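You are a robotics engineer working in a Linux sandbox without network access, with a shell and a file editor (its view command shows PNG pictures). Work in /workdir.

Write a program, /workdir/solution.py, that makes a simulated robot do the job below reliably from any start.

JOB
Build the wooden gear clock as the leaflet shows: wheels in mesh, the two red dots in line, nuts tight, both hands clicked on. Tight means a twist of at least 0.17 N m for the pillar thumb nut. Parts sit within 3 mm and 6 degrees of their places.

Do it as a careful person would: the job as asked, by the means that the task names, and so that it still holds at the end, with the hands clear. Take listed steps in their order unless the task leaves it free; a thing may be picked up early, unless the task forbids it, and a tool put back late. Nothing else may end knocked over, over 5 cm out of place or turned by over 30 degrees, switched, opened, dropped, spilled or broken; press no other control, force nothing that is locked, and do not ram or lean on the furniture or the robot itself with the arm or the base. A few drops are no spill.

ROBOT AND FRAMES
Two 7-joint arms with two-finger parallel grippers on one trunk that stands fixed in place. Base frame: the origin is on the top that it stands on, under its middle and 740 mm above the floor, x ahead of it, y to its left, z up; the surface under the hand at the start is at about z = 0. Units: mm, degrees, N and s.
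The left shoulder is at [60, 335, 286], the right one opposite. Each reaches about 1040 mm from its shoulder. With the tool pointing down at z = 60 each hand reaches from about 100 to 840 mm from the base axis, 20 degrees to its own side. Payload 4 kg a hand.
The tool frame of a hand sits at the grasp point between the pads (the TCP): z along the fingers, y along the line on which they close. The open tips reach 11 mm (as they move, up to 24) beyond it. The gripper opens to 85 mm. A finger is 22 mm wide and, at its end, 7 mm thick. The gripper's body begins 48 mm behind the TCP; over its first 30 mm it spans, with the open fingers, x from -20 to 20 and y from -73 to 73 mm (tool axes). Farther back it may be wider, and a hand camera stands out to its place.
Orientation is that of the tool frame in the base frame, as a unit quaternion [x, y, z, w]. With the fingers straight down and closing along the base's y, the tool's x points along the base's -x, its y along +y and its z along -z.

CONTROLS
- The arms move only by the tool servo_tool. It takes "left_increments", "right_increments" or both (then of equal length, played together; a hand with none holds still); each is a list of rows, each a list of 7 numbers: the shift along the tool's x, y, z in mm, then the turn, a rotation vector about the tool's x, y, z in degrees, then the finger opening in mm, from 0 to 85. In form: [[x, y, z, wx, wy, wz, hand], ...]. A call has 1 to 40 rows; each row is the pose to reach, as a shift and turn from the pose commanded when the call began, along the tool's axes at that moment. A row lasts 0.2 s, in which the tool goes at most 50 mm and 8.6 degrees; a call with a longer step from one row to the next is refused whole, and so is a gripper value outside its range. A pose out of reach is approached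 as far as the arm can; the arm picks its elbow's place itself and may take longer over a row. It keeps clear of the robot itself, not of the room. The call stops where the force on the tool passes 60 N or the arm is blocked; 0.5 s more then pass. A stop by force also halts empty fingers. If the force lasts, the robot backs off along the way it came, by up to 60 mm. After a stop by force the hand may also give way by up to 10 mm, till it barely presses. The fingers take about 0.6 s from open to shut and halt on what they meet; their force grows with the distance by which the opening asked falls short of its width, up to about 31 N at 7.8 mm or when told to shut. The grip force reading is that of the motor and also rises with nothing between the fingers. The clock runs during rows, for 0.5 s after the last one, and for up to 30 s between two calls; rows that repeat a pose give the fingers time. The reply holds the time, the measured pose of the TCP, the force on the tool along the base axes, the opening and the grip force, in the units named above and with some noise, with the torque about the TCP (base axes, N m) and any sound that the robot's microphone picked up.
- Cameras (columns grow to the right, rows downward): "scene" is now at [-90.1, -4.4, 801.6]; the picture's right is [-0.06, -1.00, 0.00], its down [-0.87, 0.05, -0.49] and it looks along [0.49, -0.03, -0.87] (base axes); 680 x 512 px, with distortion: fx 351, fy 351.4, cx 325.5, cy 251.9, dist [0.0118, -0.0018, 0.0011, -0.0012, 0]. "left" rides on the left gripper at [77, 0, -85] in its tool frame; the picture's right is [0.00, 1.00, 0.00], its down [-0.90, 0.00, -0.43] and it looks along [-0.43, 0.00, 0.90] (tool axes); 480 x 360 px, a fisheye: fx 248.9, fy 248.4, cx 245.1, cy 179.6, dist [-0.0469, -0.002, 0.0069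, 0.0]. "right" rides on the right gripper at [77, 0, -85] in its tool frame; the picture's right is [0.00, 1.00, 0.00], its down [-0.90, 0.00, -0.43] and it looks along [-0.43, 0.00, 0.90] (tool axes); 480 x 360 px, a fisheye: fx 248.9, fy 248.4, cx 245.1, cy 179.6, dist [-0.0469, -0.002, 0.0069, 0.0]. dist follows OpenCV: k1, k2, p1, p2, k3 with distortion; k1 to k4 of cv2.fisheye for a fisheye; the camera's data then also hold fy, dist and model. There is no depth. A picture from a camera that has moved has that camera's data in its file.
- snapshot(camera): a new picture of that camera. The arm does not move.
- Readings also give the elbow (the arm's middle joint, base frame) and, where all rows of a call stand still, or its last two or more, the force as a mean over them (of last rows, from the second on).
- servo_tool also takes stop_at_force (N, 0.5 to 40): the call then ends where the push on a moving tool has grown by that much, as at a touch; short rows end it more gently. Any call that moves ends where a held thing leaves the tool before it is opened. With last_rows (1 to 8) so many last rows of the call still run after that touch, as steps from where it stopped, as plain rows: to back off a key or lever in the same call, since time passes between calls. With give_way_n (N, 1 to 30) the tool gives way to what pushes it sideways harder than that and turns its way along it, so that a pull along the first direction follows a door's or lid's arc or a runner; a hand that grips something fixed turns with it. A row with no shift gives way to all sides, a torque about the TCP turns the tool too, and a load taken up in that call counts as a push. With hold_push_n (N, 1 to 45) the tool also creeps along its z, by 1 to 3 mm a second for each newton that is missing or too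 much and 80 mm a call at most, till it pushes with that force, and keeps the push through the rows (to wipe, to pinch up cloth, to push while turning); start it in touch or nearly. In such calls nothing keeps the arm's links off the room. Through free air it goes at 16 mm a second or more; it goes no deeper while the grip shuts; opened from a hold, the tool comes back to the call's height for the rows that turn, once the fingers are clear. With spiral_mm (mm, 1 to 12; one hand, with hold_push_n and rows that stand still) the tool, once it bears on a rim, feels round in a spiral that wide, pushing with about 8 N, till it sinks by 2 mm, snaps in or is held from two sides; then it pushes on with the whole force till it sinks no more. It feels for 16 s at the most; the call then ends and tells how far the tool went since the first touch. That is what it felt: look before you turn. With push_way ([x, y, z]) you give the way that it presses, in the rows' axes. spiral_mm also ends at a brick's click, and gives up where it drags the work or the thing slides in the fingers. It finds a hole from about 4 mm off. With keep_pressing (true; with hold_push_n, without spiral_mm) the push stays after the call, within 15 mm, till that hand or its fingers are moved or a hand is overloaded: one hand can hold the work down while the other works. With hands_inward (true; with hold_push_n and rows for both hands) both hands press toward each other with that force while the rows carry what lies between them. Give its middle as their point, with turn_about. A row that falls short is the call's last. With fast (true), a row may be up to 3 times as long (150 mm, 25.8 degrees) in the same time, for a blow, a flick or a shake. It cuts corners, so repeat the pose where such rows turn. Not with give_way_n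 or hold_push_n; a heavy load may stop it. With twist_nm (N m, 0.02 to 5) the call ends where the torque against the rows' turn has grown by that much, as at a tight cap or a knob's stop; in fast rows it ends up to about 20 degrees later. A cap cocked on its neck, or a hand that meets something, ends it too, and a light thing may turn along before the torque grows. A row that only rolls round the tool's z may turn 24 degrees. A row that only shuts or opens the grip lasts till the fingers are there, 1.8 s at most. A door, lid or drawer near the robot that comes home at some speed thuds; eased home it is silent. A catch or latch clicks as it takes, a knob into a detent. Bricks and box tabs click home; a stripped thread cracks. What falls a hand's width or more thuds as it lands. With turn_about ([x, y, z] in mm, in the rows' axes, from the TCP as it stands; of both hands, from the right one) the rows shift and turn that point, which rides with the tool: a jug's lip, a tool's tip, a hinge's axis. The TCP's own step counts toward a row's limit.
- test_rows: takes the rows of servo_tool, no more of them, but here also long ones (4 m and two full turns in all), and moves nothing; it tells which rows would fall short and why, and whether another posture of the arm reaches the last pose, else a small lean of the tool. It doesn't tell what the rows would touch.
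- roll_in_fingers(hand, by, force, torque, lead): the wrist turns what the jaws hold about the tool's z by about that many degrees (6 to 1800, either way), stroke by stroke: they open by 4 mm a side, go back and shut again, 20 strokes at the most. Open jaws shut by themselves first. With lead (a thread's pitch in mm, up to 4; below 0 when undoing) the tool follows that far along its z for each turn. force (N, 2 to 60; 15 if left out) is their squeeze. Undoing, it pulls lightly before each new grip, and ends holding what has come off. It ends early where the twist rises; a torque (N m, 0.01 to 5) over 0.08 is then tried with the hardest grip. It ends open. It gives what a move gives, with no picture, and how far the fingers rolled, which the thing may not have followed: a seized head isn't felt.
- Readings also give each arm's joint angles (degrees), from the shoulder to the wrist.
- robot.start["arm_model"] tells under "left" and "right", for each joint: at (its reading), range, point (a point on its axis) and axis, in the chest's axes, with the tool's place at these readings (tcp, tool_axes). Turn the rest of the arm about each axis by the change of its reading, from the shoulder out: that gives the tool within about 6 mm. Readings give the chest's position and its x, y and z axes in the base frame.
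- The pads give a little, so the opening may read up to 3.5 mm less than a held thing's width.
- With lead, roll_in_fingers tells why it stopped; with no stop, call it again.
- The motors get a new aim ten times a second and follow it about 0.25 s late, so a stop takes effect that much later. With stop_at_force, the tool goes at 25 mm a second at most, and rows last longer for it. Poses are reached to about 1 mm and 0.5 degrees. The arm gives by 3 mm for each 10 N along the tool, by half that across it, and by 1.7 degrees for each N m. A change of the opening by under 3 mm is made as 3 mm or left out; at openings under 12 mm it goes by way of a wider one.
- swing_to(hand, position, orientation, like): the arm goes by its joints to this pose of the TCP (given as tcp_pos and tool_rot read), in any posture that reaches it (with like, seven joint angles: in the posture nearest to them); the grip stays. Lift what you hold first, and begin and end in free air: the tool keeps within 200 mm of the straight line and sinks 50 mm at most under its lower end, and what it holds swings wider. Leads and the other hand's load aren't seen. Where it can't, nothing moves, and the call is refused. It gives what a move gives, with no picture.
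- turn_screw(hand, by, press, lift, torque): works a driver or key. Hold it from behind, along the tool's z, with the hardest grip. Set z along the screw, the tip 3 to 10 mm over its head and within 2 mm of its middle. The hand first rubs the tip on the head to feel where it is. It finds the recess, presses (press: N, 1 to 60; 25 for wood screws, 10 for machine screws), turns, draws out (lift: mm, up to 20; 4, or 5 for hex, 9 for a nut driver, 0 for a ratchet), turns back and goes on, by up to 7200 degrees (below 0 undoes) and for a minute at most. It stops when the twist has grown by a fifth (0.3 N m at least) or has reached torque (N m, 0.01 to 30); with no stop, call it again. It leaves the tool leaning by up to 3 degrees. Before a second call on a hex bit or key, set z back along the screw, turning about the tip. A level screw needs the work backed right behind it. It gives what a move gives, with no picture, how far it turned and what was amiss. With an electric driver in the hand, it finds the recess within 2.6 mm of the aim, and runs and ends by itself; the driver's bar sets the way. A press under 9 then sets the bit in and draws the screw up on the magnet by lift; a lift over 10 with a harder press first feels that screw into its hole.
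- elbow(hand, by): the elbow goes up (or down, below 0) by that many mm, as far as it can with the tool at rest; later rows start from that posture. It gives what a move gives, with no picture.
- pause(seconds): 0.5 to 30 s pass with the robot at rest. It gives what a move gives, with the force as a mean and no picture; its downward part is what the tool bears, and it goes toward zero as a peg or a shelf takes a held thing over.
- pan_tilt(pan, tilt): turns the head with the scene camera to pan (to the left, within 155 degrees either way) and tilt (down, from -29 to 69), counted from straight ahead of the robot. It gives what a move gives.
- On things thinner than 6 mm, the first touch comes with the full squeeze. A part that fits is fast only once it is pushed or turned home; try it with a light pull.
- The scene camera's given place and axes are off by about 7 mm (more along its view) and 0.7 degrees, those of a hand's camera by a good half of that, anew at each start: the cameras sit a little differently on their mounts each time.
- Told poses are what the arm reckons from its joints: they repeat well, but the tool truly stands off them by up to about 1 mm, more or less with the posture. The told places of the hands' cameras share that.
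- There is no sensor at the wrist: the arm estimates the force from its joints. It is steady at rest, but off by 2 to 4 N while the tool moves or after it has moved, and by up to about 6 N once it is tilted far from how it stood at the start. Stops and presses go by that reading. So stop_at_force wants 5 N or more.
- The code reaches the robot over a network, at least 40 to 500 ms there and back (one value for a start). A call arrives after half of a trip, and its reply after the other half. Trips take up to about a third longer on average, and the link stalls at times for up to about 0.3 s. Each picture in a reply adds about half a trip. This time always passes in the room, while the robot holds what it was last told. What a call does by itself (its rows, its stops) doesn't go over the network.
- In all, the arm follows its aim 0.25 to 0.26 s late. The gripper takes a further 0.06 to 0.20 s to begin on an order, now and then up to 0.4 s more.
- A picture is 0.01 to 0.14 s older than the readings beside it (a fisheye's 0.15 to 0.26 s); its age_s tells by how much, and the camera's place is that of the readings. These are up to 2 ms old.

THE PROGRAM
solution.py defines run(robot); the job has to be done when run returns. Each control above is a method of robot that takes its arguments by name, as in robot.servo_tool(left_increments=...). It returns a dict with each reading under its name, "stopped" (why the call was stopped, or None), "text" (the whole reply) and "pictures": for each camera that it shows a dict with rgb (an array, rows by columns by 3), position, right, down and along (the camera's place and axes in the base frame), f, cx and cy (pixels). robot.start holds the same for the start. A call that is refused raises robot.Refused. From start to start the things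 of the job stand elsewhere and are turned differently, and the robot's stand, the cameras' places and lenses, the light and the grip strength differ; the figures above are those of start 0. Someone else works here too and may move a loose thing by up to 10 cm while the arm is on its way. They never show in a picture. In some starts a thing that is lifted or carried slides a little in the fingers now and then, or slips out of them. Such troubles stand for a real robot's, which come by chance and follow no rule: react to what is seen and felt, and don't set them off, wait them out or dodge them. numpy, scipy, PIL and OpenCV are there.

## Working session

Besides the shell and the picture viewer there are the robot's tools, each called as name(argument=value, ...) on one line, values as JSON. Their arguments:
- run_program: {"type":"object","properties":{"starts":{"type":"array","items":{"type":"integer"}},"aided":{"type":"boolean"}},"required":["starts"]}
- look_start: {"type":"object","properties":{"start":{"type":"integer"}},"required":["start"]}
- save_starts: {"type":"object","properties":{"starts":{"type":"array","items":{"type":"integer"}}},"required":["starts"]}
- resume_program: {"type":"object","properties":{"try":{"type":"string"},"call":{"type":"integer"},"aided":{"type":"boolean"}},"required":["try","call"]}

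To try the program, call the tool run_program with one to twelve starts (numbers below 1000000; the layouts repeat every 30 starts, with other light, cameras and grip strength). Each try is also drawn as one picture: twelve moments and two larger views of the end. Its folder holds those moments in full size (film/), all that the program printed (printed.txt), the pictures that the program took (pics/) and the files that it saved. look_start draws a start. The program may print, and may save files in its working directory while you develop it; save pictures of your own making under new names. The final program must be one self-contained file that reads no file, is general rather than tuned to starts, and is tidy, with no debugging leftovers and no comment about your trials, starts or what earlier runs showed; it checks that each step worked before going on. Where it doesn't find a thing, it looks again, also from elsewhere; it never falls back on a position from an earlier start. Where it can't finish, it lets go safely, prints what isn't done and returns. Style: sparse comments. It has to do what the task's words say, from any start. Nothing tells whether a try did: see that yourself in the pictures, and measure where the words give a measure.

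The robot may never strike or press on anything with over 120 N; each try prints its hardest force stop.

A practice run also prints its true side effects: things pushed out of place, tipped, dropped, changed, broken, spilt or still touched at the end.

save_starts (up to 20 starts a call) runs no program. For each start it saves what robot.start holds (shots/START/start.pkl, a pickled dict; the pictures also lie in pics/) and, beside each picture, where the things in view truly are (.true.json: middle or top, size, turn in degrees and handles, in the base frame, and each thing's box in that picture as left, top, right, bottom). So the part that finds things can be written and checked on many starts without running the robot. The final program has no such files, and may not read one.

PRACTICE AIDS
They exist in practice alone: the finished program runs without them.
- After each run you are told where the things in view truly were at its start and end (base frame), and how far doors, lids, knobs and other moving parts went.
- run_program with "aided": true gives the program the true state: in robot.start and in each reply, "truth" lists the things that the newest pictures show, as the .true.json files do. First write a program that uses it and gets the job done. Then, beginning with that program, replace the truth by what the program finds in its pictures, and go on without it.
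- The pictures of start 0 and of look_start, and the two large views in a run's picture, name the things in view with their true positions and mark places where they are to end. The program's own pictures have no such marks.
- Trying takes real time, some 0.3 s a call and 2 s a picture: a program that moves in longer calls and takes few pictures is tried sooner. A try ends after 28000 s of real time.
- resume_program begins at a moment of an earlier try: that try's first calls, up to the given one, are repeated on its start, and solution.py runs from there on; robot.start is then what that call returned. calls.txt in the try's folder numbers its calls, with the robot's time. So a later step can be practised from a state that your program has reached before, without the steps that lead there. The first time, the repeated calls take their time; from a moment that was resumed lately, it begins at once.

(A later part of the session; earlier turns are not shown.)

View /workdir/v/all0.png

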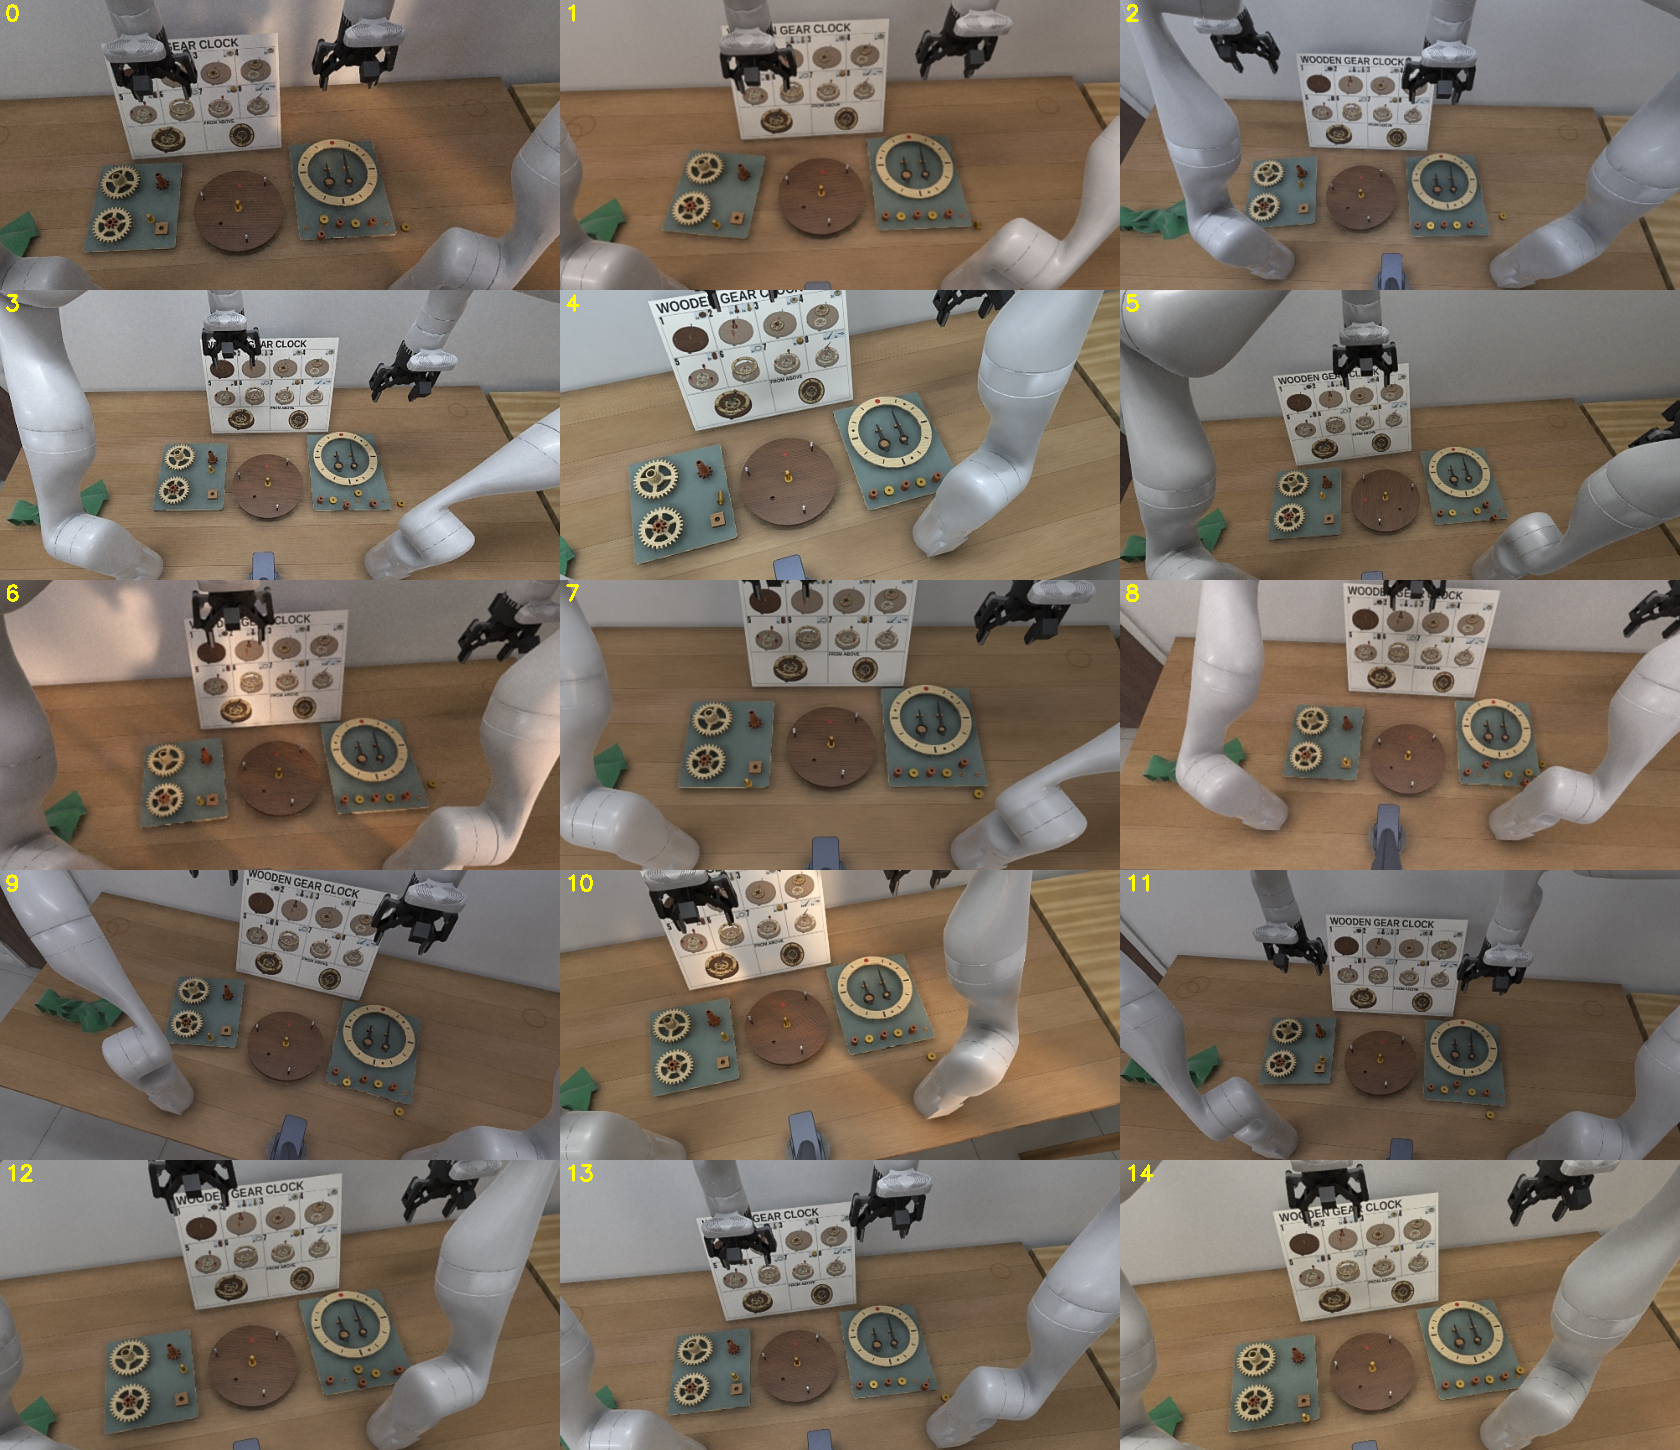

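View /workdir/v/all1.png

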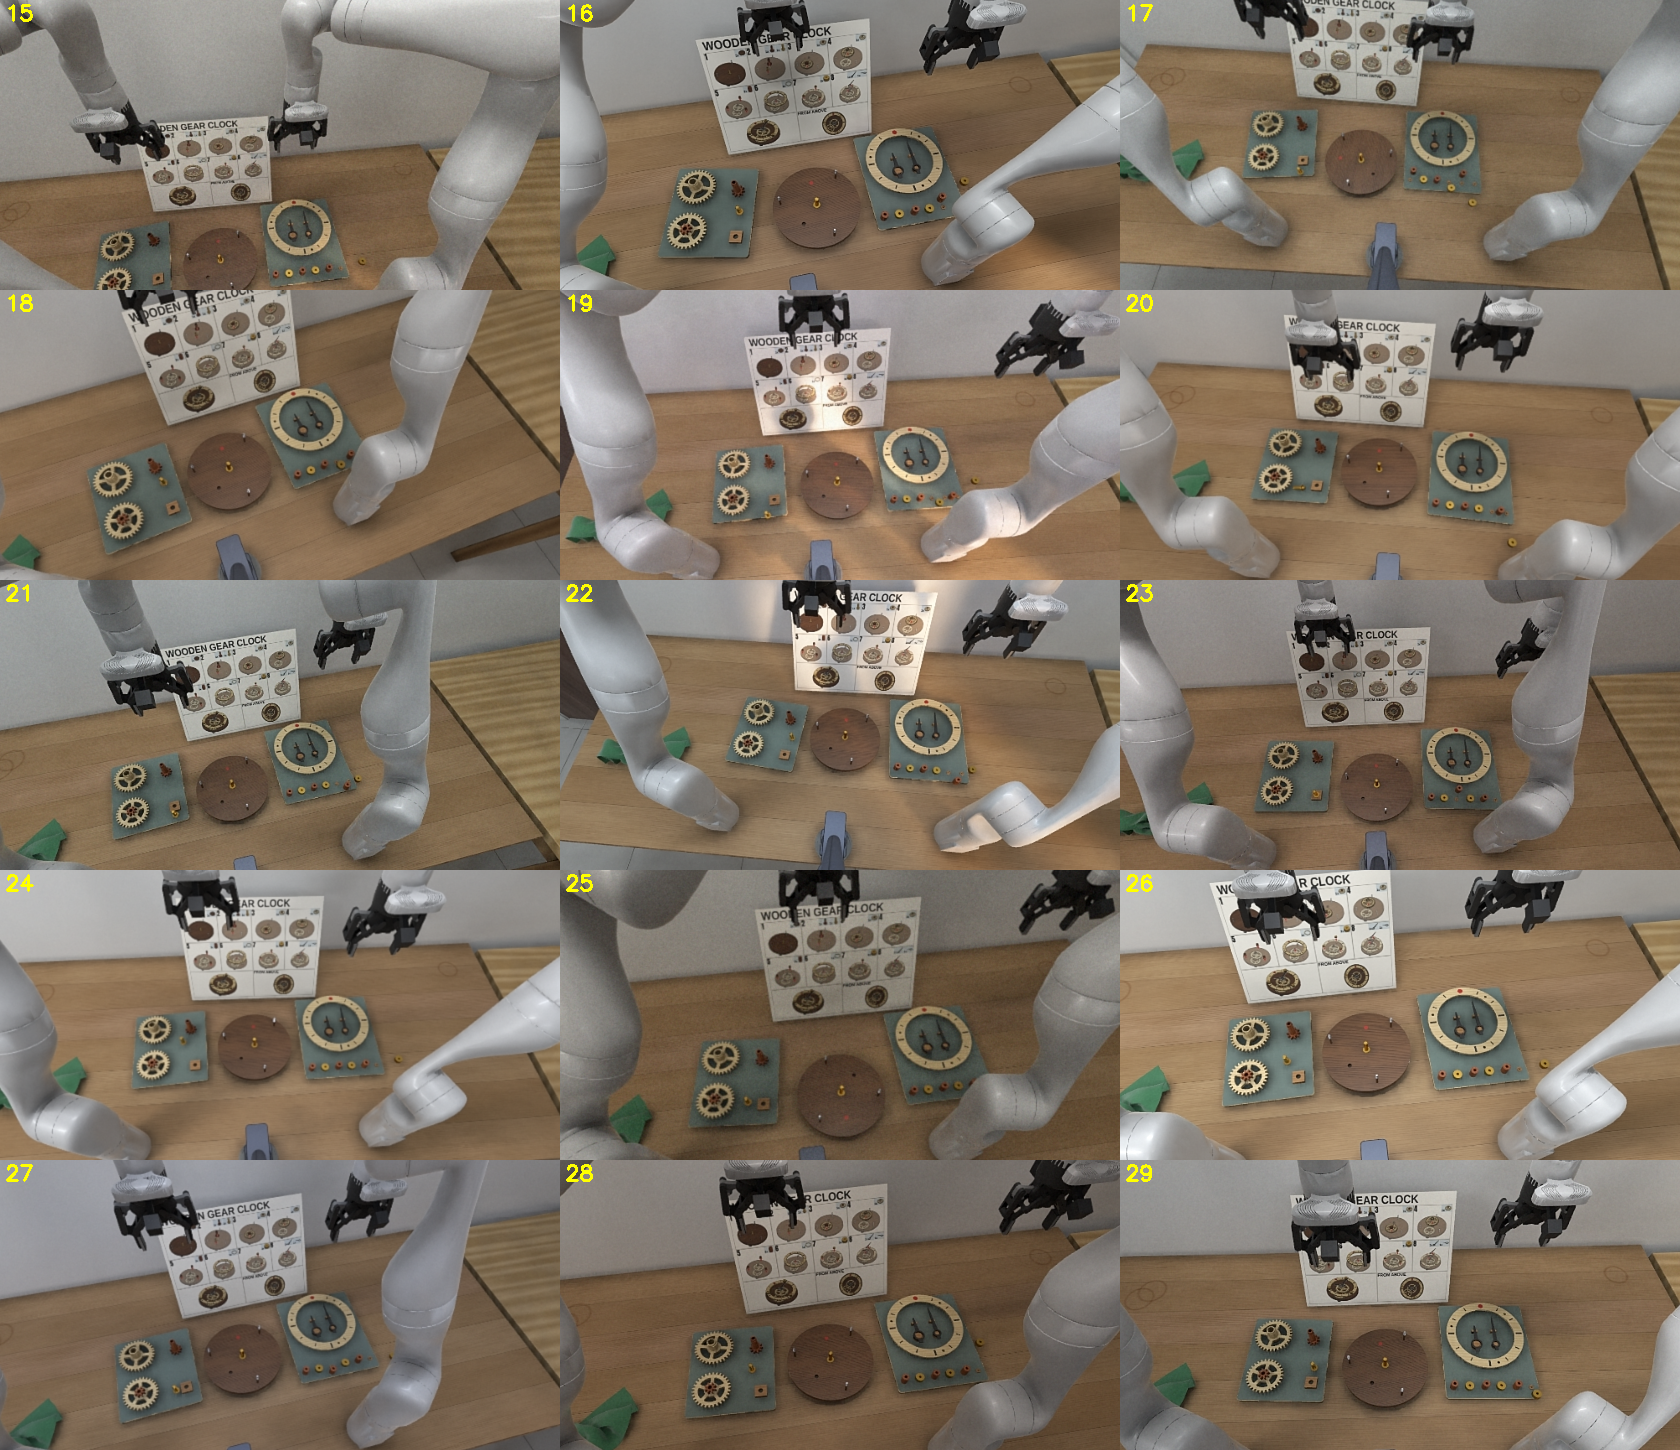

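```bash
cd /workdir && python3 -c "
import json,pickle,numpy as np
for s in range(30):
    T=[]
    for c in ['scene','left','right']:
        for t in json.load(open(f'shots/{s}/pics/000_{c}.true.json'))['things']:
            if not any(t['name']==u['name'] and t['centre']==u['centre'] for u in T): T.append(t)
    g=lambda n:[t for t in T if t['name']==n]
    f=lambda t:'(%d,%d z%d-%d y%d%s)'%(t['centre'][0],t['centre'][1],*t['foot_top_z'],t['yaw'],' T%d'%t['tilt'] if t['tilt'] else '')
    print(s,'plate',f(g('walnut back plate')[0]),'pin',*map(f,g('brass arbor pin')),'cp',*map(f,g('cannon pinion')),'ring',*map(f,g('chapter ring')),'leaf',*map(f,g('gear clock leaflet')))
    print('     pil',*map(f,g('ring pillar')),'nut',*map(f,g('pillar thumb nut')))
    print('     ', set(t['name'] for t in T)-{'walnut back plate','brass arbor pin','cannon pinion','chapter ring','gear clock leaflet','ring pillar','pillar thumb nut','minute wheel','hour wheel','short black pointer','long black pointer','chapter ring board','wheel rack'} or '')
" | grep -v '^ *$'
```

```text
0 plate (304,41 z0-70 y-94) pin (290,259 z12-48 y39) cp (392,240 z18-70 y-91) ring (403,-225 z20-26 y-90) leaf (593,129 z0-265 y-88)
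     pil (221,-156 z12-36 y38) (248,-205 z15-39 y-90) (248,-285 z15-39 y-90) nut (265,-170 z12-23 y178) (248,-245 z15-26 y-90) (237,-373 z0-11 y92)
1 plate (319,-16 z0-70 y-95) pin (245,248 z12-48 y-62) cp (389,191 z18-70 y-98) ring (403,-275 z20-26 y-90) leaf (626,5 z0-265 y-88)
     pil (248,-175 z15-39 y-90) (248,-255 z15-39 y-90) (248,-335 z15-39 y-90) nut (248,-215 z15-26 y-90) (248,-295 z15-26 y-90) (221,-409 z-4-25 y176 T90)
2 plate (272,102 z0-70 y-86) pin (306,302 z12-48 y-171) cp (349,306 z18-70 y-83) ring (339,-165 z20-26 y-87) leaf (567,94 z0-265 y-90)
     pil (179,-74 z15-39 y-87) (183,-154 z15-39 y-87) (188,-234 z15-39 y-87) nut (181,-114 z15-26 y-87) (186,-194 z15-26 y-87) (227,-345 z0-11 y-79)
3 plate (303,-15 z0-70 y-89) pin (362,169 z12-48 y-173) cp (402,168 z18-70 y-90) ring (403,-275 z20-26 y-90) leaf (623,-27 z0-265 y-90)
     pil (248,-175 z15-39 y-90) (229,-253 z12-36 y38) (233,-335 z12-39 y1 T11) nut (248,-215 z15-26 y-90) (272,-298 z12-23 y-14) (240,-429 z0-11 y-166)
4 plate (269,-46 z0-70 y-96) pin (268,116 z6-33 y-56 T99) cp (344,141 z18-70 y-90) ring (336,-323 z20-26 y-90) leaf (568,-62 z0-265 y-92)
     pil (180,-224 z15-39 y-90) (181,-304 z15-39 y-90) (182,-384 z15-39 y-90) nut (181,-264 z15-26 y-90) (181,-344 z15-26 y-90) (179,-482 z0-11 y-108)
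5 plate (315,-58 z0-70 y-1) pin (345,144 z12-48 y123) cp (390,131 z18-70 y-91) ring (403,-325 z20-26 y-90) leaf (600,41 z0-265 y-86)
     pil (248,-225 z15-39 y-90) (219,-391 z12-36 y166) (266,-379 z12-36 y-75) nut (248,-265 z15-26 y-90) (248,-345 z15-26 y-90) (204,-499 z0-11 y-68)
6 plate (331,-65 z0-70 y-90) pin (275,144 z12-48 y173) cp (404,130 z18-70 y-87) ring (403,-325 z20-26 y-90) leaf (618,-60 z0-265 y-90)
     pil (248,-225 z15-39 y-90) (248,-305 z15-39 y-90) (248,-385 z15-39 y-90) nut (248,-265 z15-26 y-90) (248,-345 z15-26 y-90) (286,-476 z0-11 y178)
7 plate (323,-16 z0-70 y-89) pin (223,183 z12-48 y110) cp (393,180 z18-70 y-90) ring (403,-275 z20-26 y-90) leaf (618,-10 z0-265 y-90)
     pil (248,-175 z15-39 y-90) (248,-255 z15-39 y-90) (273,-339 z12-36 y-66) nut (248,-215 z15-26 y-90) (248,-295 z15-26 y-90) (199,-369 z0-11 y-171)
8 plate (237,-51 z0-70 y-98) pin (215,130 z14-50 y-91) cp (340,138 z18-70 y-91) ring (353,-325 z20-26 y-90) leaf (577,-64 z0-265 y-91)
     pil (198,-225 z15-39 y-90) (225,-283 z12-36 y-178) (174,-391 z12-36 y-94) nut (208,-406 z12-23 y178) (198,-345 z15-26 y-90) (242,-457 z0-11 y-22)
9 plate (291,81 z0-70 y-85) pin (249,300 z12-48 y-98) cp (408,302 z18-70 y-77) ring (403,-175 z20-26 y-90) leaf (620,107 z0-265 y-90)
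     pil (248,-75 z15-39 y-90) (248,-155 z15-39 y-90) (248,-235 z15-39 y-90) nut (229,-112 z12-23 y36) (248,-195 z15-26 y-90) (192,-265 z0-11 y118)
10 plate (333,-10 z0-70 y-90) pin (337,157 z12-48 y-4) cp (393,180 z18-70 y-90) ring (403,-275 z20-26 y-90) leaf (621,36 z0-265 y-89)
     pil (248,-175 z15-39 y-90) (248,-255 z15-39 y-90) (248,-335 z15-39 y-90) nut (248,-215 z15-26 y-90) (248,-295 z15-26 y-90) (169,-366 z0-11 y123)
11 plate (323,82 z0-70 y-89) pin (313,262 z12-48 y151) cp (409,289 z18-70 y-84) ring (403,-175 z20-26 y-90) leaf
     pil (248,-75 z15-39 y-90) (268,-151 z12-36 y151) (248,-235 z15-39 y-90) nut (248,-115 z15-26 y-90) (248,-195 z15-26 y-90) (189,-248 z0-11 y87)
12 plate (277,-45 z0-70 y-97) pin (294,128 z12-48 y-19) cp (343,150 z18-70 y-89) ring (353,-325 z20-26 y-90) leaf (580,-124 z0-265 y-90)
     pil (198,-225 z15-39 y-90) (178,-303 z12-36 y175) (195,-402 z12-36 y127) nut (218,-306 z12-23 y119) (198,-345 z15-26 y-90) (199,-497 z0-11 y21)
13 plate (283,40 z0-70 y-90) pin (266,216 z12-48 y-106) cp (357,222 z18-70 y-90) ring (353,-225 z20-26 y-90) leaf (577,47 z0-265 y-88)
     pil (198,-125 z15-39 y-90) (198,-205 z15-39 y-90) (176,-304 z12-36 y123) nut (198,-165 z15-26 y-90) (198,-245 z15-26 y-90) (142,-358 z0-11 y-96)
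14 plate (274,-46 z0-70 y-85) pin (173,134 z12-48 y118) cp (344,146 z18-70 y-91) ring (353,-325 z20-26 y-90) leaf (575,-68 z0-265 y-89)
     pil (198,-225 z15-39 y-90) (198,-305 z15-39 y-90) (198,-385 z15-39 y-90) nut (198,-265 z15-26 y-90) (198,-345 z15-26 y-90) (212,-436 z12-23 y-9)
15 plate (260,85 z0-70 y-84) pin (177,254 z-7-35 y-39 T127) cp (355,296 z18-70 y-83) ring (353,-175 z20-26 y-90) leaf (575,107 z0-265 y-91)
     pil (198,-75 z15-39 y-90) (198,-155 z15-39 y-90) (198,-235 z15-39 y-90) nut (198,-115 z15-26 y-90) (198,-195 z15-26 y-90) (214,-350 z0-11 y-69)
16 plate (259,-63 z0-70 y-88) pin (283,133 z12-48 y-108) cp (342,132 z18-70 y-101) ring (353,-325 z20-26 y-90) leaf (570,-56 z0-265 y-90)
     pil (198,-225 z15-39 y-90) (198,-305 z15-39 y-90) (221,-385 z12-36 y48) nut (198,-265 z15-26 y-90) (198,-345 z15-26 y-90) (263,-472 z0-11 y166)
17 plate (289,89 z0-70 y-3) pin (241,273 z12-48 y-154) cp (405,295 z18-70 y-84) ring (394,-167 z20-26 y-90) leaf (631,126 z0-265 y-92)
     pil (266,-74 z12-36 y86) (239,-146 z15-39 y-90) (266,-227 z12-36 y166) nut (240,-106 z15-26 y-90) (218,-191 z12-23 y19) (179,-257 z0-11 y-68)
18 plate (265,-64 z0-70 y-91) pin (294,110 z12-48 y-78) cp (343,120 z18-70 y-88) ring (341,-325 z20-26 y-89) leaf (568,-155 z0-265 y-91)
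     pil (184,-228 z15-39 y-89) (186,-308 z15-39 y-89) (188,-388 z15-39 y-89) nut (185,-268 z15-26 y-89) (172,-353 z11-27 y-120 T9) (135,-497 z0-11 y-172)
19 plate (262,-60 z0-70 y-92) pin (177,150 z12-48 y69) cp (350,148 z18-70 y-87) ring (353,-325 z20-26 y-90) leaf (574,-32 z0-265 y-89)
     pil (198,-225 z15-39 y-90) (198,-305 z15-39 y-90) (198,-403 z12-36 y-33) nut (198,-265 z15-26 y-90) (182,-362 z12-23 y56) (251,-499 z0-11 y-110)
20 plate (334,44 z0-70 y-86) pin (264,269 z6-33 y-178 T99) cp (399,231 z18-70 y-90) ring (391,-230 z20-26 y-93) leaf (617,123 z0-265 y-90)
     pil (242,-122 z15-39 y-93) (238,-202 z15-39 y-93) (232,-299 z12-36 y-24) nut (240,-162 z15-26 y-93) (235,-242 z15-26 y-93) (150,-329 z0-11 y36)
21 plate (310,-8 z0-70 y-86) pin (262,174 z12-48 y-147) cp (415,191 z18-70 y-87) ring (403,-275 z20-26 y-90) leaf (633,-94 z0-265 y-89)
     pil (248,-175 z15-39 y-90) (248,-255 z15-39 y-90) (229,-358 z12-36 y106) nut (248,-215 z15-26 y-90) (248,-295 z15-26 y-90) (252,-411 z0-11 y164)
22 plate (333,-10 z0-70 y-90) pin (323,160 z12-48 y-140) cp (387,173 z18-70 y-96) ring (403,-275 z20-26 y-90) leaf (628,-28 z0-265 y-88)
     pil (248,-175 z15-39 y-90) (248,-255 z15-39 y-90) (219,-353 z12-36 y68) nut (248,-215 z15-26 y-90) (248,-295 z15-26 y-90) (267,-411 z0-11 y104)
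23 plate (234,-11 z0-70 y-92) pin (219,174 z14-50 y-94) cp (344,175 z18-70 y-94) ring (330,-287 z20-26 y-95) leaf (577,13 z0-265 y-91)
     pil (185,-173 z15-39 y-95) (206,-262 z12-36 y-91) (170,-332 z15-39 y-95) nut (181,-213 z15-26 y-95) (174,-293 z15-26 y-95) (123,-403 z0-11 y-62)
24 plate (333,-10 z0-70 y-90) pin (364,208 z12-48 y56) cp (408,186 z18-70 y-87) ring (403,-275 z20-26 y-90) leaf (626,-23 z0-265 y-92)
     pil (248,-175 z15-39 y-90) (248,-255 z15-39 y-90) (248,-335 z15-39 y-90) nut (248,-215 z15-26 y-90) (248,-295 z15-26 y-90) (266,-451 z0-11 y100)
25 plate (216,-90 z0-70 y92) pin (227,146 z12-48 y-23) cp (342,106 z18-70 y-95) ring (353,-375 z20-26 y-90) leaf (572,-140 z0-265 y-91)
     pil (198,-275 z15-39 y-90) (198,-355 z15-39 y-90) (198,-435 z15-39 y-90) nut (198,-315 z15-26 y-90) (198,-395 z15-26 y-90) (146,-440 z0-11 y-36)
26 plate (320,-2 z0-70 y-93) pin (313,200 z12-48 y179) cp (393,185 z18-70 y-88) ring (388,-277 z20-26 y-89) leaf (618,110 z0-265 y-88)
     pil (232,-179 z15-39 y-89) (233,-259 z15-39 y-89) (234,-339 z15-39 y-89) nut (232,-219 z15-26 y-89) (234,-299 z15-26 y-89) (245,-450 z0-11 y-138)
27 plate (333,-60 z0-70 y-90) pin (277,137 z12-48 y98) cp (406,125 z18-70 y-87) ring (403,-325 z20-26 y-90) leaf (628,-111 z0-265 y-88)
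     pil (248,-225 z15-39 y-90) (233,-301 z12-36 y171) (248,-385 z15-39 y-90) nut (248,-265 z15-26 y-90) (248,-345 z15-26 y-90) (242,-500 z0-11 y-4)
28 plate (329,-97 z0-70 y-90) pin (336,106 z12-48 y93) cp (399,92 z18-70 y-93) ring (403,-375 z20-26 y-90) leaf (630,-91 z0-265 y-88)
     pil (248,-275 z15-39 y-90) (248,-355 z15-39 y-90) (248,-435 z15-39 y-90) nut (248,-315 z15-26 y-90) (248,-395 z15-26 y-90) (333,-516 z0-11 y-23)
29 plate (308,-6 z0-70 y-80) pin (310,180 z12-48 y-118) cp (395,188 z18-70 y-93) ring (400,-284 z20-26 y-92) leaf (621,11 z0-265 y-90)
     pil (248,-180 z15-39 y-92) (246,-259 z15-39 y-92) (243,-339 z15-39 y-92) nut (247,-220 z15-26 y-92) (244,-299 z15-26 y-92) (221,-386 z12-23 y33)
```

```bash
mkdir -p /workdir/dev && cd /workdir/dev && cat > base.py <<'EOF'
import math
import pickle
import numpy as np
import cv2
from scipy.spatial.transform import Rotation as Rot

DOWN = np.array([[-1., 0, 0], [0, 1, 0], [0, 0, -1]])
CAM = np.array([77., 0, -85])

def rz(a):
    return Rot.from_euler('z', a, degrees=True).as_matrix()

def down(yaw=0., pitch=0.):
    return rz(yaw) @ Rot.from_euler('y', -pitch, degrees=True).as_matrix() @ DOWN

class Arm:
    def __init__(s, robot, side):
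        s.r, s.side = robot, side
        s.take(robot.start)
        s.p, s.R = s.mp.copy(), s.mR.copy()
        s.gap = min(85., robot.start[side + '_finger_gap'])
    def take(s, o):
        s.o = o
        s.mp = np.array(o[s.side + '_tcp_pos'], float)
        s.mR = Rot.from_quat(o[s.side + '_tool_rot']).as_matrix()
        s.F = np.array(o[s.side + '_ft_force'], float)
        s.T = np.array(o[s.side + '_wrist_torque'], float)
        s.g = o[s.side + '_finger_gap']
    def rows(s, poses, **kw):
        rows = []
        for p, R, g in poses:
            rows.append([*map(float, s.R.T @ (p - s.p)), *map(float, Rot.from_matrix(s.R.T @ R).as_rotvec(degrees=True)), float(g)])
        o = s.r.servo_tool(**{s.side + '_increments': rows}, **kw)
        s.take(o)
        if o['stopped']:
            s.p, s.R = s.mp.copy(), s.mR.copy()
        else:
            s.p, s.R = poses[-1][0].copy(), poses[-1][1].copy()
        s.gap = poses[-1][2]
        return o
    def go(s, p=None, R=None, gap=None, step=40., turn=8., hold=0, **kw):
        p = s.p.copy() if p is None else np.array(p, float)
        R = s.R.copy() if R is None else R
        gap = s.gap if gap is None else gap
        w = Rot.from_matrix(s.R.T @ R).as_rotvec()
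        n = max(1, math.ceil(np.linalg.norm(p - s.p) / step), math.ceil(np.degrees(np.linalg.norm(w)) / turn))
        poses = [(s.p + (p - s.p) * k / n, s.R @ Rot.from_rotvec(w * k / n).as_matrix(), gap) for k in range(1, n + 1)]
        poses += [poses[-1]] * hold
        while poses:
            o = s.rows(poses[:40], **kw)
            poses = poses[40:]
            if o['stopped']:
                break
        return o
    def snap(s):
        o = s.r.snapshot(camera=s.side)
        s.take(o)
        return o
    def say(s, tag=''):
        print(tag, s.side, 't', s.o['time'], 'cmd', s.p.round(1), 'meas', s.mp.round(1), 'drot', Rot.from_matrix(s.mR @ s.R.T).as_rotvec(degrees=True).round(2),
              'F', s.F, 'T', s.T, 'g', s.g, s.o[s.side + '_grasp_force'], 'J', s.o[s.side + '_joint angles'], s.o['stopped'])
EOF
cat > e1.py <<'EOF'
def run(robot):
    L, R = Arm(robot, 'left'), Arm(robot, 'right')
    print([k for k in robot.start], dir(robot))
    print(robot.start.get('truth'))
    o = L.go([400, 129, 330], down(0, 30)); L.say(); print(o['text']); print(list(o['pictures']))
    o = L.snap(); print(o['text'])
    # leaflet close-ups, camera 25.5 deg ahead of tool axis
    for z, x in ((235, 520), (165, 480), (110, 440)):
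        for y in (270, 175, 85, -10):
            L.go([x, y, z], down(0, 30)); L.say(); L.snap()
EOF
cat base.py e1.py > ../solution.py
```

```text
(no output)
```

run_program(starts=[0], aided=true)

```text
start 0: the program crashed; ended at 2 s after 2 calls; force stops 0; side effects: none; picture: runs/004_start0/film.png
truly, at the start (base frame, mm): walnut back plate middle [304.0, 41.0, 35.0], turned -94.0 degrees; brass arbor pin middle [290.0, 259.0, 30.0], turned 39.0 degrees; cannon pinion middle [392.0, 240.0, 44.0], turned -91.0 degrees; minute wheel middle [282.0, 352.0, 30.0], turned -91.0 degrees; hour wheel middle [404.0, 349.0, 38.0], turned -91.0 degrees; chapter ring middle [403.0, -225.0, 23.0], turned -90.0 degrees; ring pillar middle [221.0, -156.0, 24.0], turned 38.0 degrees; ring pillar middle [248.0, -205.0, 27.0], turned -90.0 degrees; ring pillar middle [248.0, -285.0, 27.0], turned -90.0 degrees; pillar thumb nut middle [265.0, -170.0, 18.0], turned 178.0 degrees; pillar thumb nut middle [248.0, -245.0, 21.0], turned -90.0 degrees; pillar thumb nut middle [237.0, -373.0, 6.0], turned 92.0 degrees; short black pointer middle [388.0, -199.0, 23.0], turned -90.0 degrees; long black pointer middle [404.0, -251.0, 23.0], turned -90.0 degrees; gear clock leaflet middle [593.0, 129.0, 133.0], turned -88.0 degrees; chapter ring board middle [363.0, -225.0, 12.0], turned -90.0 degrees
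truly, at the end (base frame, mm): walnut back plate middle [304.0, 41.0, 35.0], turned -94.0 degrees; brass arbor pin middle [290.0, 259.0, 30.0], turned 39.0 degrees; cannon pinion middle [392.0, 240.0, 44.0], turned -91.0 degrees; minute wheel middle [282.0, 352.0, 30.0], turned -91.0 degrees; hour wheel middle [404.0, 349.0, 38.0], turned -91.0 degrees; chapter ring middle [403.0, -225.0, 23.0], turned -90.0 degrees; ring pillar middle [221.0, -156.0, 24.0], turned 38.0 degrees; ring pillar middle [248.0, -205.0, 27.0], turned -90.0 degrees; ring pillar middle [248.0, -285.0, 27.0], turned -90.0 degrees; pillar thumb nut middle [265.0, -170.0, 18.0], turned 178.0 degrees; pillar thumb nut middle [248.0, -245.0, 21.0], turned -90.0 degrees; pillar thumb nut middle [237.0, -373.0, 6.0], turned 92.0 degrees; short black pointer middle [388.0, -199.0, 23.0], turned -90.0 degrees; long black pointer middle [404.0, -251.0, 23.0], turned -90.0 degrees; gear clock leaflet middle [593.0, 129.0, 133.0], turned -88.0 degrees; chapter ring board middle [363.0, -225.0, 12.0], turned -90.0 degrees
: [265.0, -170.0, 18.0], 'size': [22.0, 22.0, 11.0], 'yaw': 178.0, 'tilt': 0, 'foot_top_z': [12.0, 23.0]}, {'name': 'pillar thumb nut', 'centre': [248.0, -245.0, 21.0], 'size': [22.0, 22.0, 11.0], 'yaw': -90.0, 'tilt': 0, 'foot_top_z': [15.0, 26.0]}, {'name': 'pillar thumb nut', 'centre': [237.0, -373.0, 6.0], 'size': [22.0, 22.0, 11.0], 'yaw': 92.0, 'tilt': 0, 'foot_top_z': [0.0, 11.0]}, {'name': 'short black pointer', 'centre': [388.0, -199.0, 23.0], 'size': [31.0, 82.0, 6.0], 'yaw': -90.0, 'tilt': 0, 'foot_top_z': [20.0, 26.0]}, {'name': 'long black pointer', 'centre': [404.0, -251.0, 23.0], 'size': [21.0, 106.0, 6.0], 'yaw': -90.0, 'tilt': 0, 'foot_top_z': [20.0, 26.0]}, {'name': 'gear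 clock leaflet', 'centre': [593.0, 129.0, 133.0], 'size': [420.0, 193.0, 265.0], 'yaw': -88.0, 'tilt': 0, 'foot_top_z': [0.0, 265.0]}, {'name': 'chapter ring board', 'centre': [363.0, -225.0, 12.0], 'size': [240.0, 290.0, 24.0], 'yaw': -90.0, 'tilt': 0, 'foot_top_z': [0.0, 24.0]}]
 left t 1.4 cmd [400. 129. 330.] meas [399.9 129.1 330.1] drot [0.11 0.09 0.03] F [0.3 0.1 0.3] T [-0.2   0.15  0.08] g 85.2 0.1 J [10.5, -2.5, -34.5, 112.1, 25.3, 51.0, 121.9] None
time: 1.4
left_tcp_pos: [399.9, 129.1, 330.1]
left_tool_rot: [0.0, 0.966, 0.001, 0.258]
left_ft_force: [0.3, 0.1, 0.3]
left_wrist_torque: [-0.2, 0.15, 0.08]
left_finger_gap: 85.2
left_grasp_force: 0.1
left_joint angles: [10.5, -2.5, -34.5, 112.1, 25.3, 51.0, 121.9]
left_elbow: [39.0, 339.9, 706.0]
right_tcp_pos: [415.6, -196.1, 322.4]
right_tool_rot: [0.0, 1.0, 0.0, 0.0]
right_ft_force: [-0.1, -0.1, 0.1]
right_wrist_torque: [0.02, -0.02, 0.0]
right_finger_gap: 85.2
right_grasp_force: 0.0
right_joint angles: [-23.7, 18.6, -59.6, 91.1, 16.2, 79.8, 142.5]
right_elbow: [174.0, -389.8, 686.0]
left joints allow a turn about the tool's z of: [50.0, -300.0]
chest position: [0.1, 0.0, 285.8]
chest axes: [[1.0, 0.0, 0.0], [0.0, 1.0, 0.0], [0.0, 0.0, 1.0]]
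head pan, tilt: [-3.6, 60.5]
[]
Traceback (most recent call last):
  File "solution.py", line 67, in run
    o = L.snap(); print(o['text'])
  File "solution.py", line 57, in snap
    s.take(o)
    ~~~~~~^^^
  File "solution.py", line 24, in take
    s.mp = np.array(o[s.side + '_tcp_pos'], float)
                    ~^^^^^^^^^^^^^^^^^^^^^
KeyError: 'left_tcp_pos'
```

```bash
cd /workdir/dev && python3 - <<'EOF'
s=open('base.py').read()
s=s.replace("""        o = s.r.snapshot(camera=s.side)
        s.take(o)
""","""        o = s.r.snapshot(camera=s.side)
""")
open('base.py','w').write(s)
EOF
cat > e1.py <<'EOF'
def run(robot):
    L, R = Arm(robot, 'left'), Arm(robot, 'right')
    o = L.go([400, 129, 330], down(0, 30))
    o = L.snap(); print(o['text'], list(o))
    for z, x in ((255, 520), (185, 480), (125, 440)):
        for y in (270, 175, 85, -10):
            L.go([x, y, z], down(0, 30), hold=2); L.say(); L.snap()
EOF
cat base.py e1.py > ../solution.py; cat ../runs/004_start0/printed.txt | head -c 1200; ls ../runs/004_start0 ../runs/004_start0/*/
```

```text
['stopped', 'text', 'time', 'left_tcp_pos', 'left_tool_rot', 'left_ft_force', 'left_wrist_torque', 'left_finger_gap', 'left_grasp_force', 'left_joint angles', 'left_elbow', 'right_tcp_pos', 'right_tool_rot', 'right_ft_force', 'right_wrist_torque', 'right_finger_gap', 'right_grasp_force', 'right_joint angles', 'right_elbow', 'chest position', 'chest axes', 'head pan, tilt', 'truth', 'pictures', 'arm_model'] ['Refused', '__class__', '__copy__', '__deepcopy__', '__delattr__', '__dict__', '__dir__', '__doc__', '__eq__', '__firstlineno__', '__format__', '__ge__', '__getattr__', '__getattribute__', '__getstate__', '__gt__', '__hash__', '__init__', '__init_subclass__', '__le__', '__lt__', '__module__', '__ne__', '__new__',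 '__reduce__', '__reduce_ex__', '__repr__', '__setattr__', '__sizeof__', '__static_attributes__', '__str__', '__subclasshook__', '__weakref__', '_answer', '_n', 'start']
[{'name': 'walnut back plate', 'centre': [304.0, 41.0, 35.0], 'size': [224.0, 224.0, 70.0], 'yaw': -94.0, 'tilt': 0, 'foot_top_z': [0.0, 70.0]}, {'name': 'brass arbor pin', 'centre': [290.0, 259.0, 30.0], 'size': [18.0, 18.0, 36.0], 'yaw': 39.0, 'tilt': 0, 'foot_top_z': [12.0, 48.0]}, {'name': 'cannon pi../runs/004_start0:
calls.txt
film
film.png
pics
printed.txt
solution.py

../runs/004_start0/film/:
00_0s.png
01_0s.png
02_0s.png
03_0s.png
04_0s.png
05_0s.png
06_2s.png
07_2s.png
08_2s.png
09_2s.png
10_2s.png
11_2s.png

../runs/004_start0/pics/:
000_left.json
000_left.png
000_right.json
000_right.png
000_scene.json
000_scene.png
002_left.json
002_left.png
```

run_program(starts=[0])

```text
start 0: the program ran to its end; ended at 27 s after 26 calls; force stops 0; side effects: none; picture: runs/005_start0/film.png
truly, at the start (base frame, mm): walnut back plate middle [304.0, 41.0, 35.0], turned -94.0 degrees; brass arbor pin middle [290.0, 259.0, 30.0], turned 39.0 degrees; cannon pinion middle [392.0, 240.0, 44.0], turned -91.0 degrees; minute wheel middle [282.0, 352.0, 30.0], turned -91.0 degrees; hour wheel middle [404.0, 349.0, 38.0], turned -91.0 degrees; chapter ring middle [403.0, -225.0, 23.0], turned -90.0 degrees; ring pillar middle [221.0, -156.0, 24.0], turned 38.0 degrees; ring pillar middle [248.0, -205.0, 27.0], turned -90.0 degrees; ring pillar middle [248.0, -285.0, 27.0], turned -90.0 degrees; pillar thumb nut middle [265.0, -170.0, 18.0], turned 178.0 degrees; pillar thumb nut middle [248.0, -245.0, 21.0], turned -90.0 degrees; pillar thumb nut middle [237.0, -373.0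, 6.0], turned 92.0 degrees; short black pointer middle [388.0, -199.0, 23.0], turned -90.0 degrees; long black pointer middle [404.0, -251.0, 23.0], turned -90.0 degrees; gear clock leaflet middle [593.0, 129.0, 133.0], turned -88.0 degrees; chapter ring board middle [363.0, -225.0, 12.0], turned -90.0 degrees
truly, at the end (base frame, mm): walnut back plate middle [304.0, 41.0, 35.0], turned -94.0 degrees; brass arbor pin middle [290.0, 259.0, 30.0], turned 39.0 degrees; cannon pinion middle [392.0, 240.0, 44.0], turned -91.0 degrees; minute wheel middle [282.0, 352.0, 30.0], turned -91.0 degrees; hour wheel middle [404.0, 349.0, 38.0], turned -91.0 degrees; chapter ring middle [403.0, -225.0, 23.0], turned -90.0 degrees; ring pillar middle [221.0, -156.0, 24.0], turned 38.0 degrees; ring pillar middle [248.0, -205.0, 27.0], turned -90.0 degrees; ring pillar middle [248.0, -285.0, 27.0], turned -90.0 degrees; pillar thumb nut middle [265.0, -170.0, 18.0], turned 178.0 degrees; pillar thumb nut middle [248.0, -245.0, 21.0], turned -90.0 degrees; pillar thumb nut middle [237.0, -373.0, 6.0], turned 92.0 degrees; short black pointer middle [388.0, -199.0, 23.0], turned -90.0 degrees; long black pointer middle [404.0, -251.0, 23.0], turned -90.0 degrees; gear clock leaflet middle [593.0, 129.0, 133.0], turned -88.0 degrees; chapter ring board middle [363.0, -225.0, 12.0], turned -90.0 degrees
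taken ['stopped', 'text', 'taken', 'pictures']
 left t 3.7 cmd [520. 270. 255.] meas [520.3 270.3 255.1] drot [ 0.06  0.2  -0.22] F [-0.9 -0.5 -0.4] T [-0.12 -0.11  0.08] g 85.2 0.0 J [-6.2, 8.3, -19.1, 116.9, 19.3, 27.2, 153.1] None
 left t 5.6 cmd [520. 175. 255.] meas [520.  174.7 255.2] drot [ 0.17  0.2  -0.19] F [-1.4  0.3 -0.1] T [-0.2  -0.16 -0.13] g 85.2 0.0 J [11.1, 12.3, -18.6, 112.0, 33.0, 33.8, 127.7] None
 left t 7.5 cmd [520.  85. 255.] meas [519.6  85.1 255. ] drot [ 0.17  0.2  -0.19] F [-1.4  0.9  0.9] T [-0.18 -0.07 -0.02] g 85.2 0.0 J [23.9, 18.4, -19.1, 103.8, 39.3, 41.8, 113.4] None
 left t 9.3 cmd [520. -10. 255.] meas [519.7 -10.  254.6] drot [ 0.17  0.2  -0.19] F [-1.   0.3  0.7] T [-0.2  -0.1   0.01] g 85.2 0.1 J [34.7, 26.6, -19.5, 91.7, 42.1, 50.8, 105.5] None
 left t 12.2 cmd [480. 270. 185.] meas [479.4 270.4 185.5] drot [ 0.17  0.09 -0.19] F [ 0.2 -0.1 -0.2] T [-0.16 -0.02  0.03] g 85.2 0.0 J [0.2, 11.1, -14.1, 130.6, 45.2, 13.2, 124.9] None
 left t 14.2 cmd [480. 175. 185.] meas [479.3 174.8 185.3] drot [ 0.17  0.2  -0.19] F [-1.7  2.4  0.5] T [-0.39 -0.13 -0.1 ] g 85.2 0.1 J [22.6, 14.8, -9.1, 125.0, 51.8, 22.0, 103.8] None
 left t 16.1 cmd [480.  85. 185.] meas [479.2  84.9 184.8] drot [ 0.17  0.2  -0.19] F [-1.6  0.6 -2. ] T [-0.24 -0.22 -0.04] g 85.2 0.0 J [33.6, 20.7, -11.6, 115.9, 51.6, 31.5, 94.4] None
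 left t 18.0 cmd [480. -10. 185.] meas [479.5  -9.9 185.1] drot [ 0.17  0.09 -0.19] F [ 0.4 -0.2  0.3] T [-0.07  0.05  0.  ] g 85.2 0.0 J [41.9, 28.4, -14.1, 103.0, 49.6, 41.4, 90.8] None
 left t 21.4 cmd [440. 270. 125.] meas [439.9 269.7 125.2] drot [ 0.06  0.2  -0.22] F [-1.2 -2.2  0.4] T [ 0.16 -0.18  0.12] g 85.2 0.0 J [5.2, 17.7, -11.7, 142.0, 126.6, 14.0, 40.2] None
 left t 23.2 cmd [440. 175. 125.] meas [440.4 175.  124.9] drot [ 0.14  0.2  -0.08] F [-1.7  1.5 -1.2] T [-0.37 -0.27 -0.03] g 85.2 0.1 J [28.7, 20.6, -6.9, 135.3, 93.5, 18.9, 56.2] None
 left t 25.1 cmd [440.  85. 125.] meas [439.5  85.6 124.8] drot [ 0.17  0.2  -0.19] F [-0.8  0.3 -0.4] T [-0.14 -0.14  0.05] g 85.2 0.0 J [37.4, 25.9, -12.8, 125.1, 74.8, 28.3, 64.7] None
 left t 27.0 cmd [440. -10. 125.] meas [439.5 -10.1 124.9] drot [ 0.17  0.2  -0.19] F [-0.2 -0.6  0.1] T [-0.08  0.05  0.03] g 85.2 0.0 J [43.8, 33.0, -17.7, 111.1, 64.5, 38.7, 69.8] None
```

```bash
cd /workdir && ls runs/005_start0/pics/*.png && python3 -c "
import cv2,numpy as np,glob
fs=sorted(glob.glob('runs/005_start0/pics/*_left.png'))[2:]
ims=[cv2.imread(f)[::-1,::-1] for f in fs]
cv2.imwrite('v/a.png',np.vstack([np.hstack(ims[i*4:i*4+4][::-1][::-1]) for i in range(3)]))
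"
```

```text
runs/005_start0/pics/000_left.png
runs/005_start0/pics/000_right.png
runs/005_start0/pics/000_scene.png
runs/005_start0/pics/002_left.png
runs/005_start0/pics/004_left.png
runs/005_start0/pics/007_left.png
runs/005_start0/pics/009_left.png
runs/005_start0/pics/011_left.png
runs/005_start0/pics/014_left.png
runs/005_start0/pics/016_left.png
runs/005_start0/pics/018_left.png
runs/005_start0/pics/021_left.png
runs/005_start0/pics/023_left.png
runs/005_start0/pics/026_left.png
runs/005_start0/pics/028_left.png
runs/005_start0/pics/030_left.png
```

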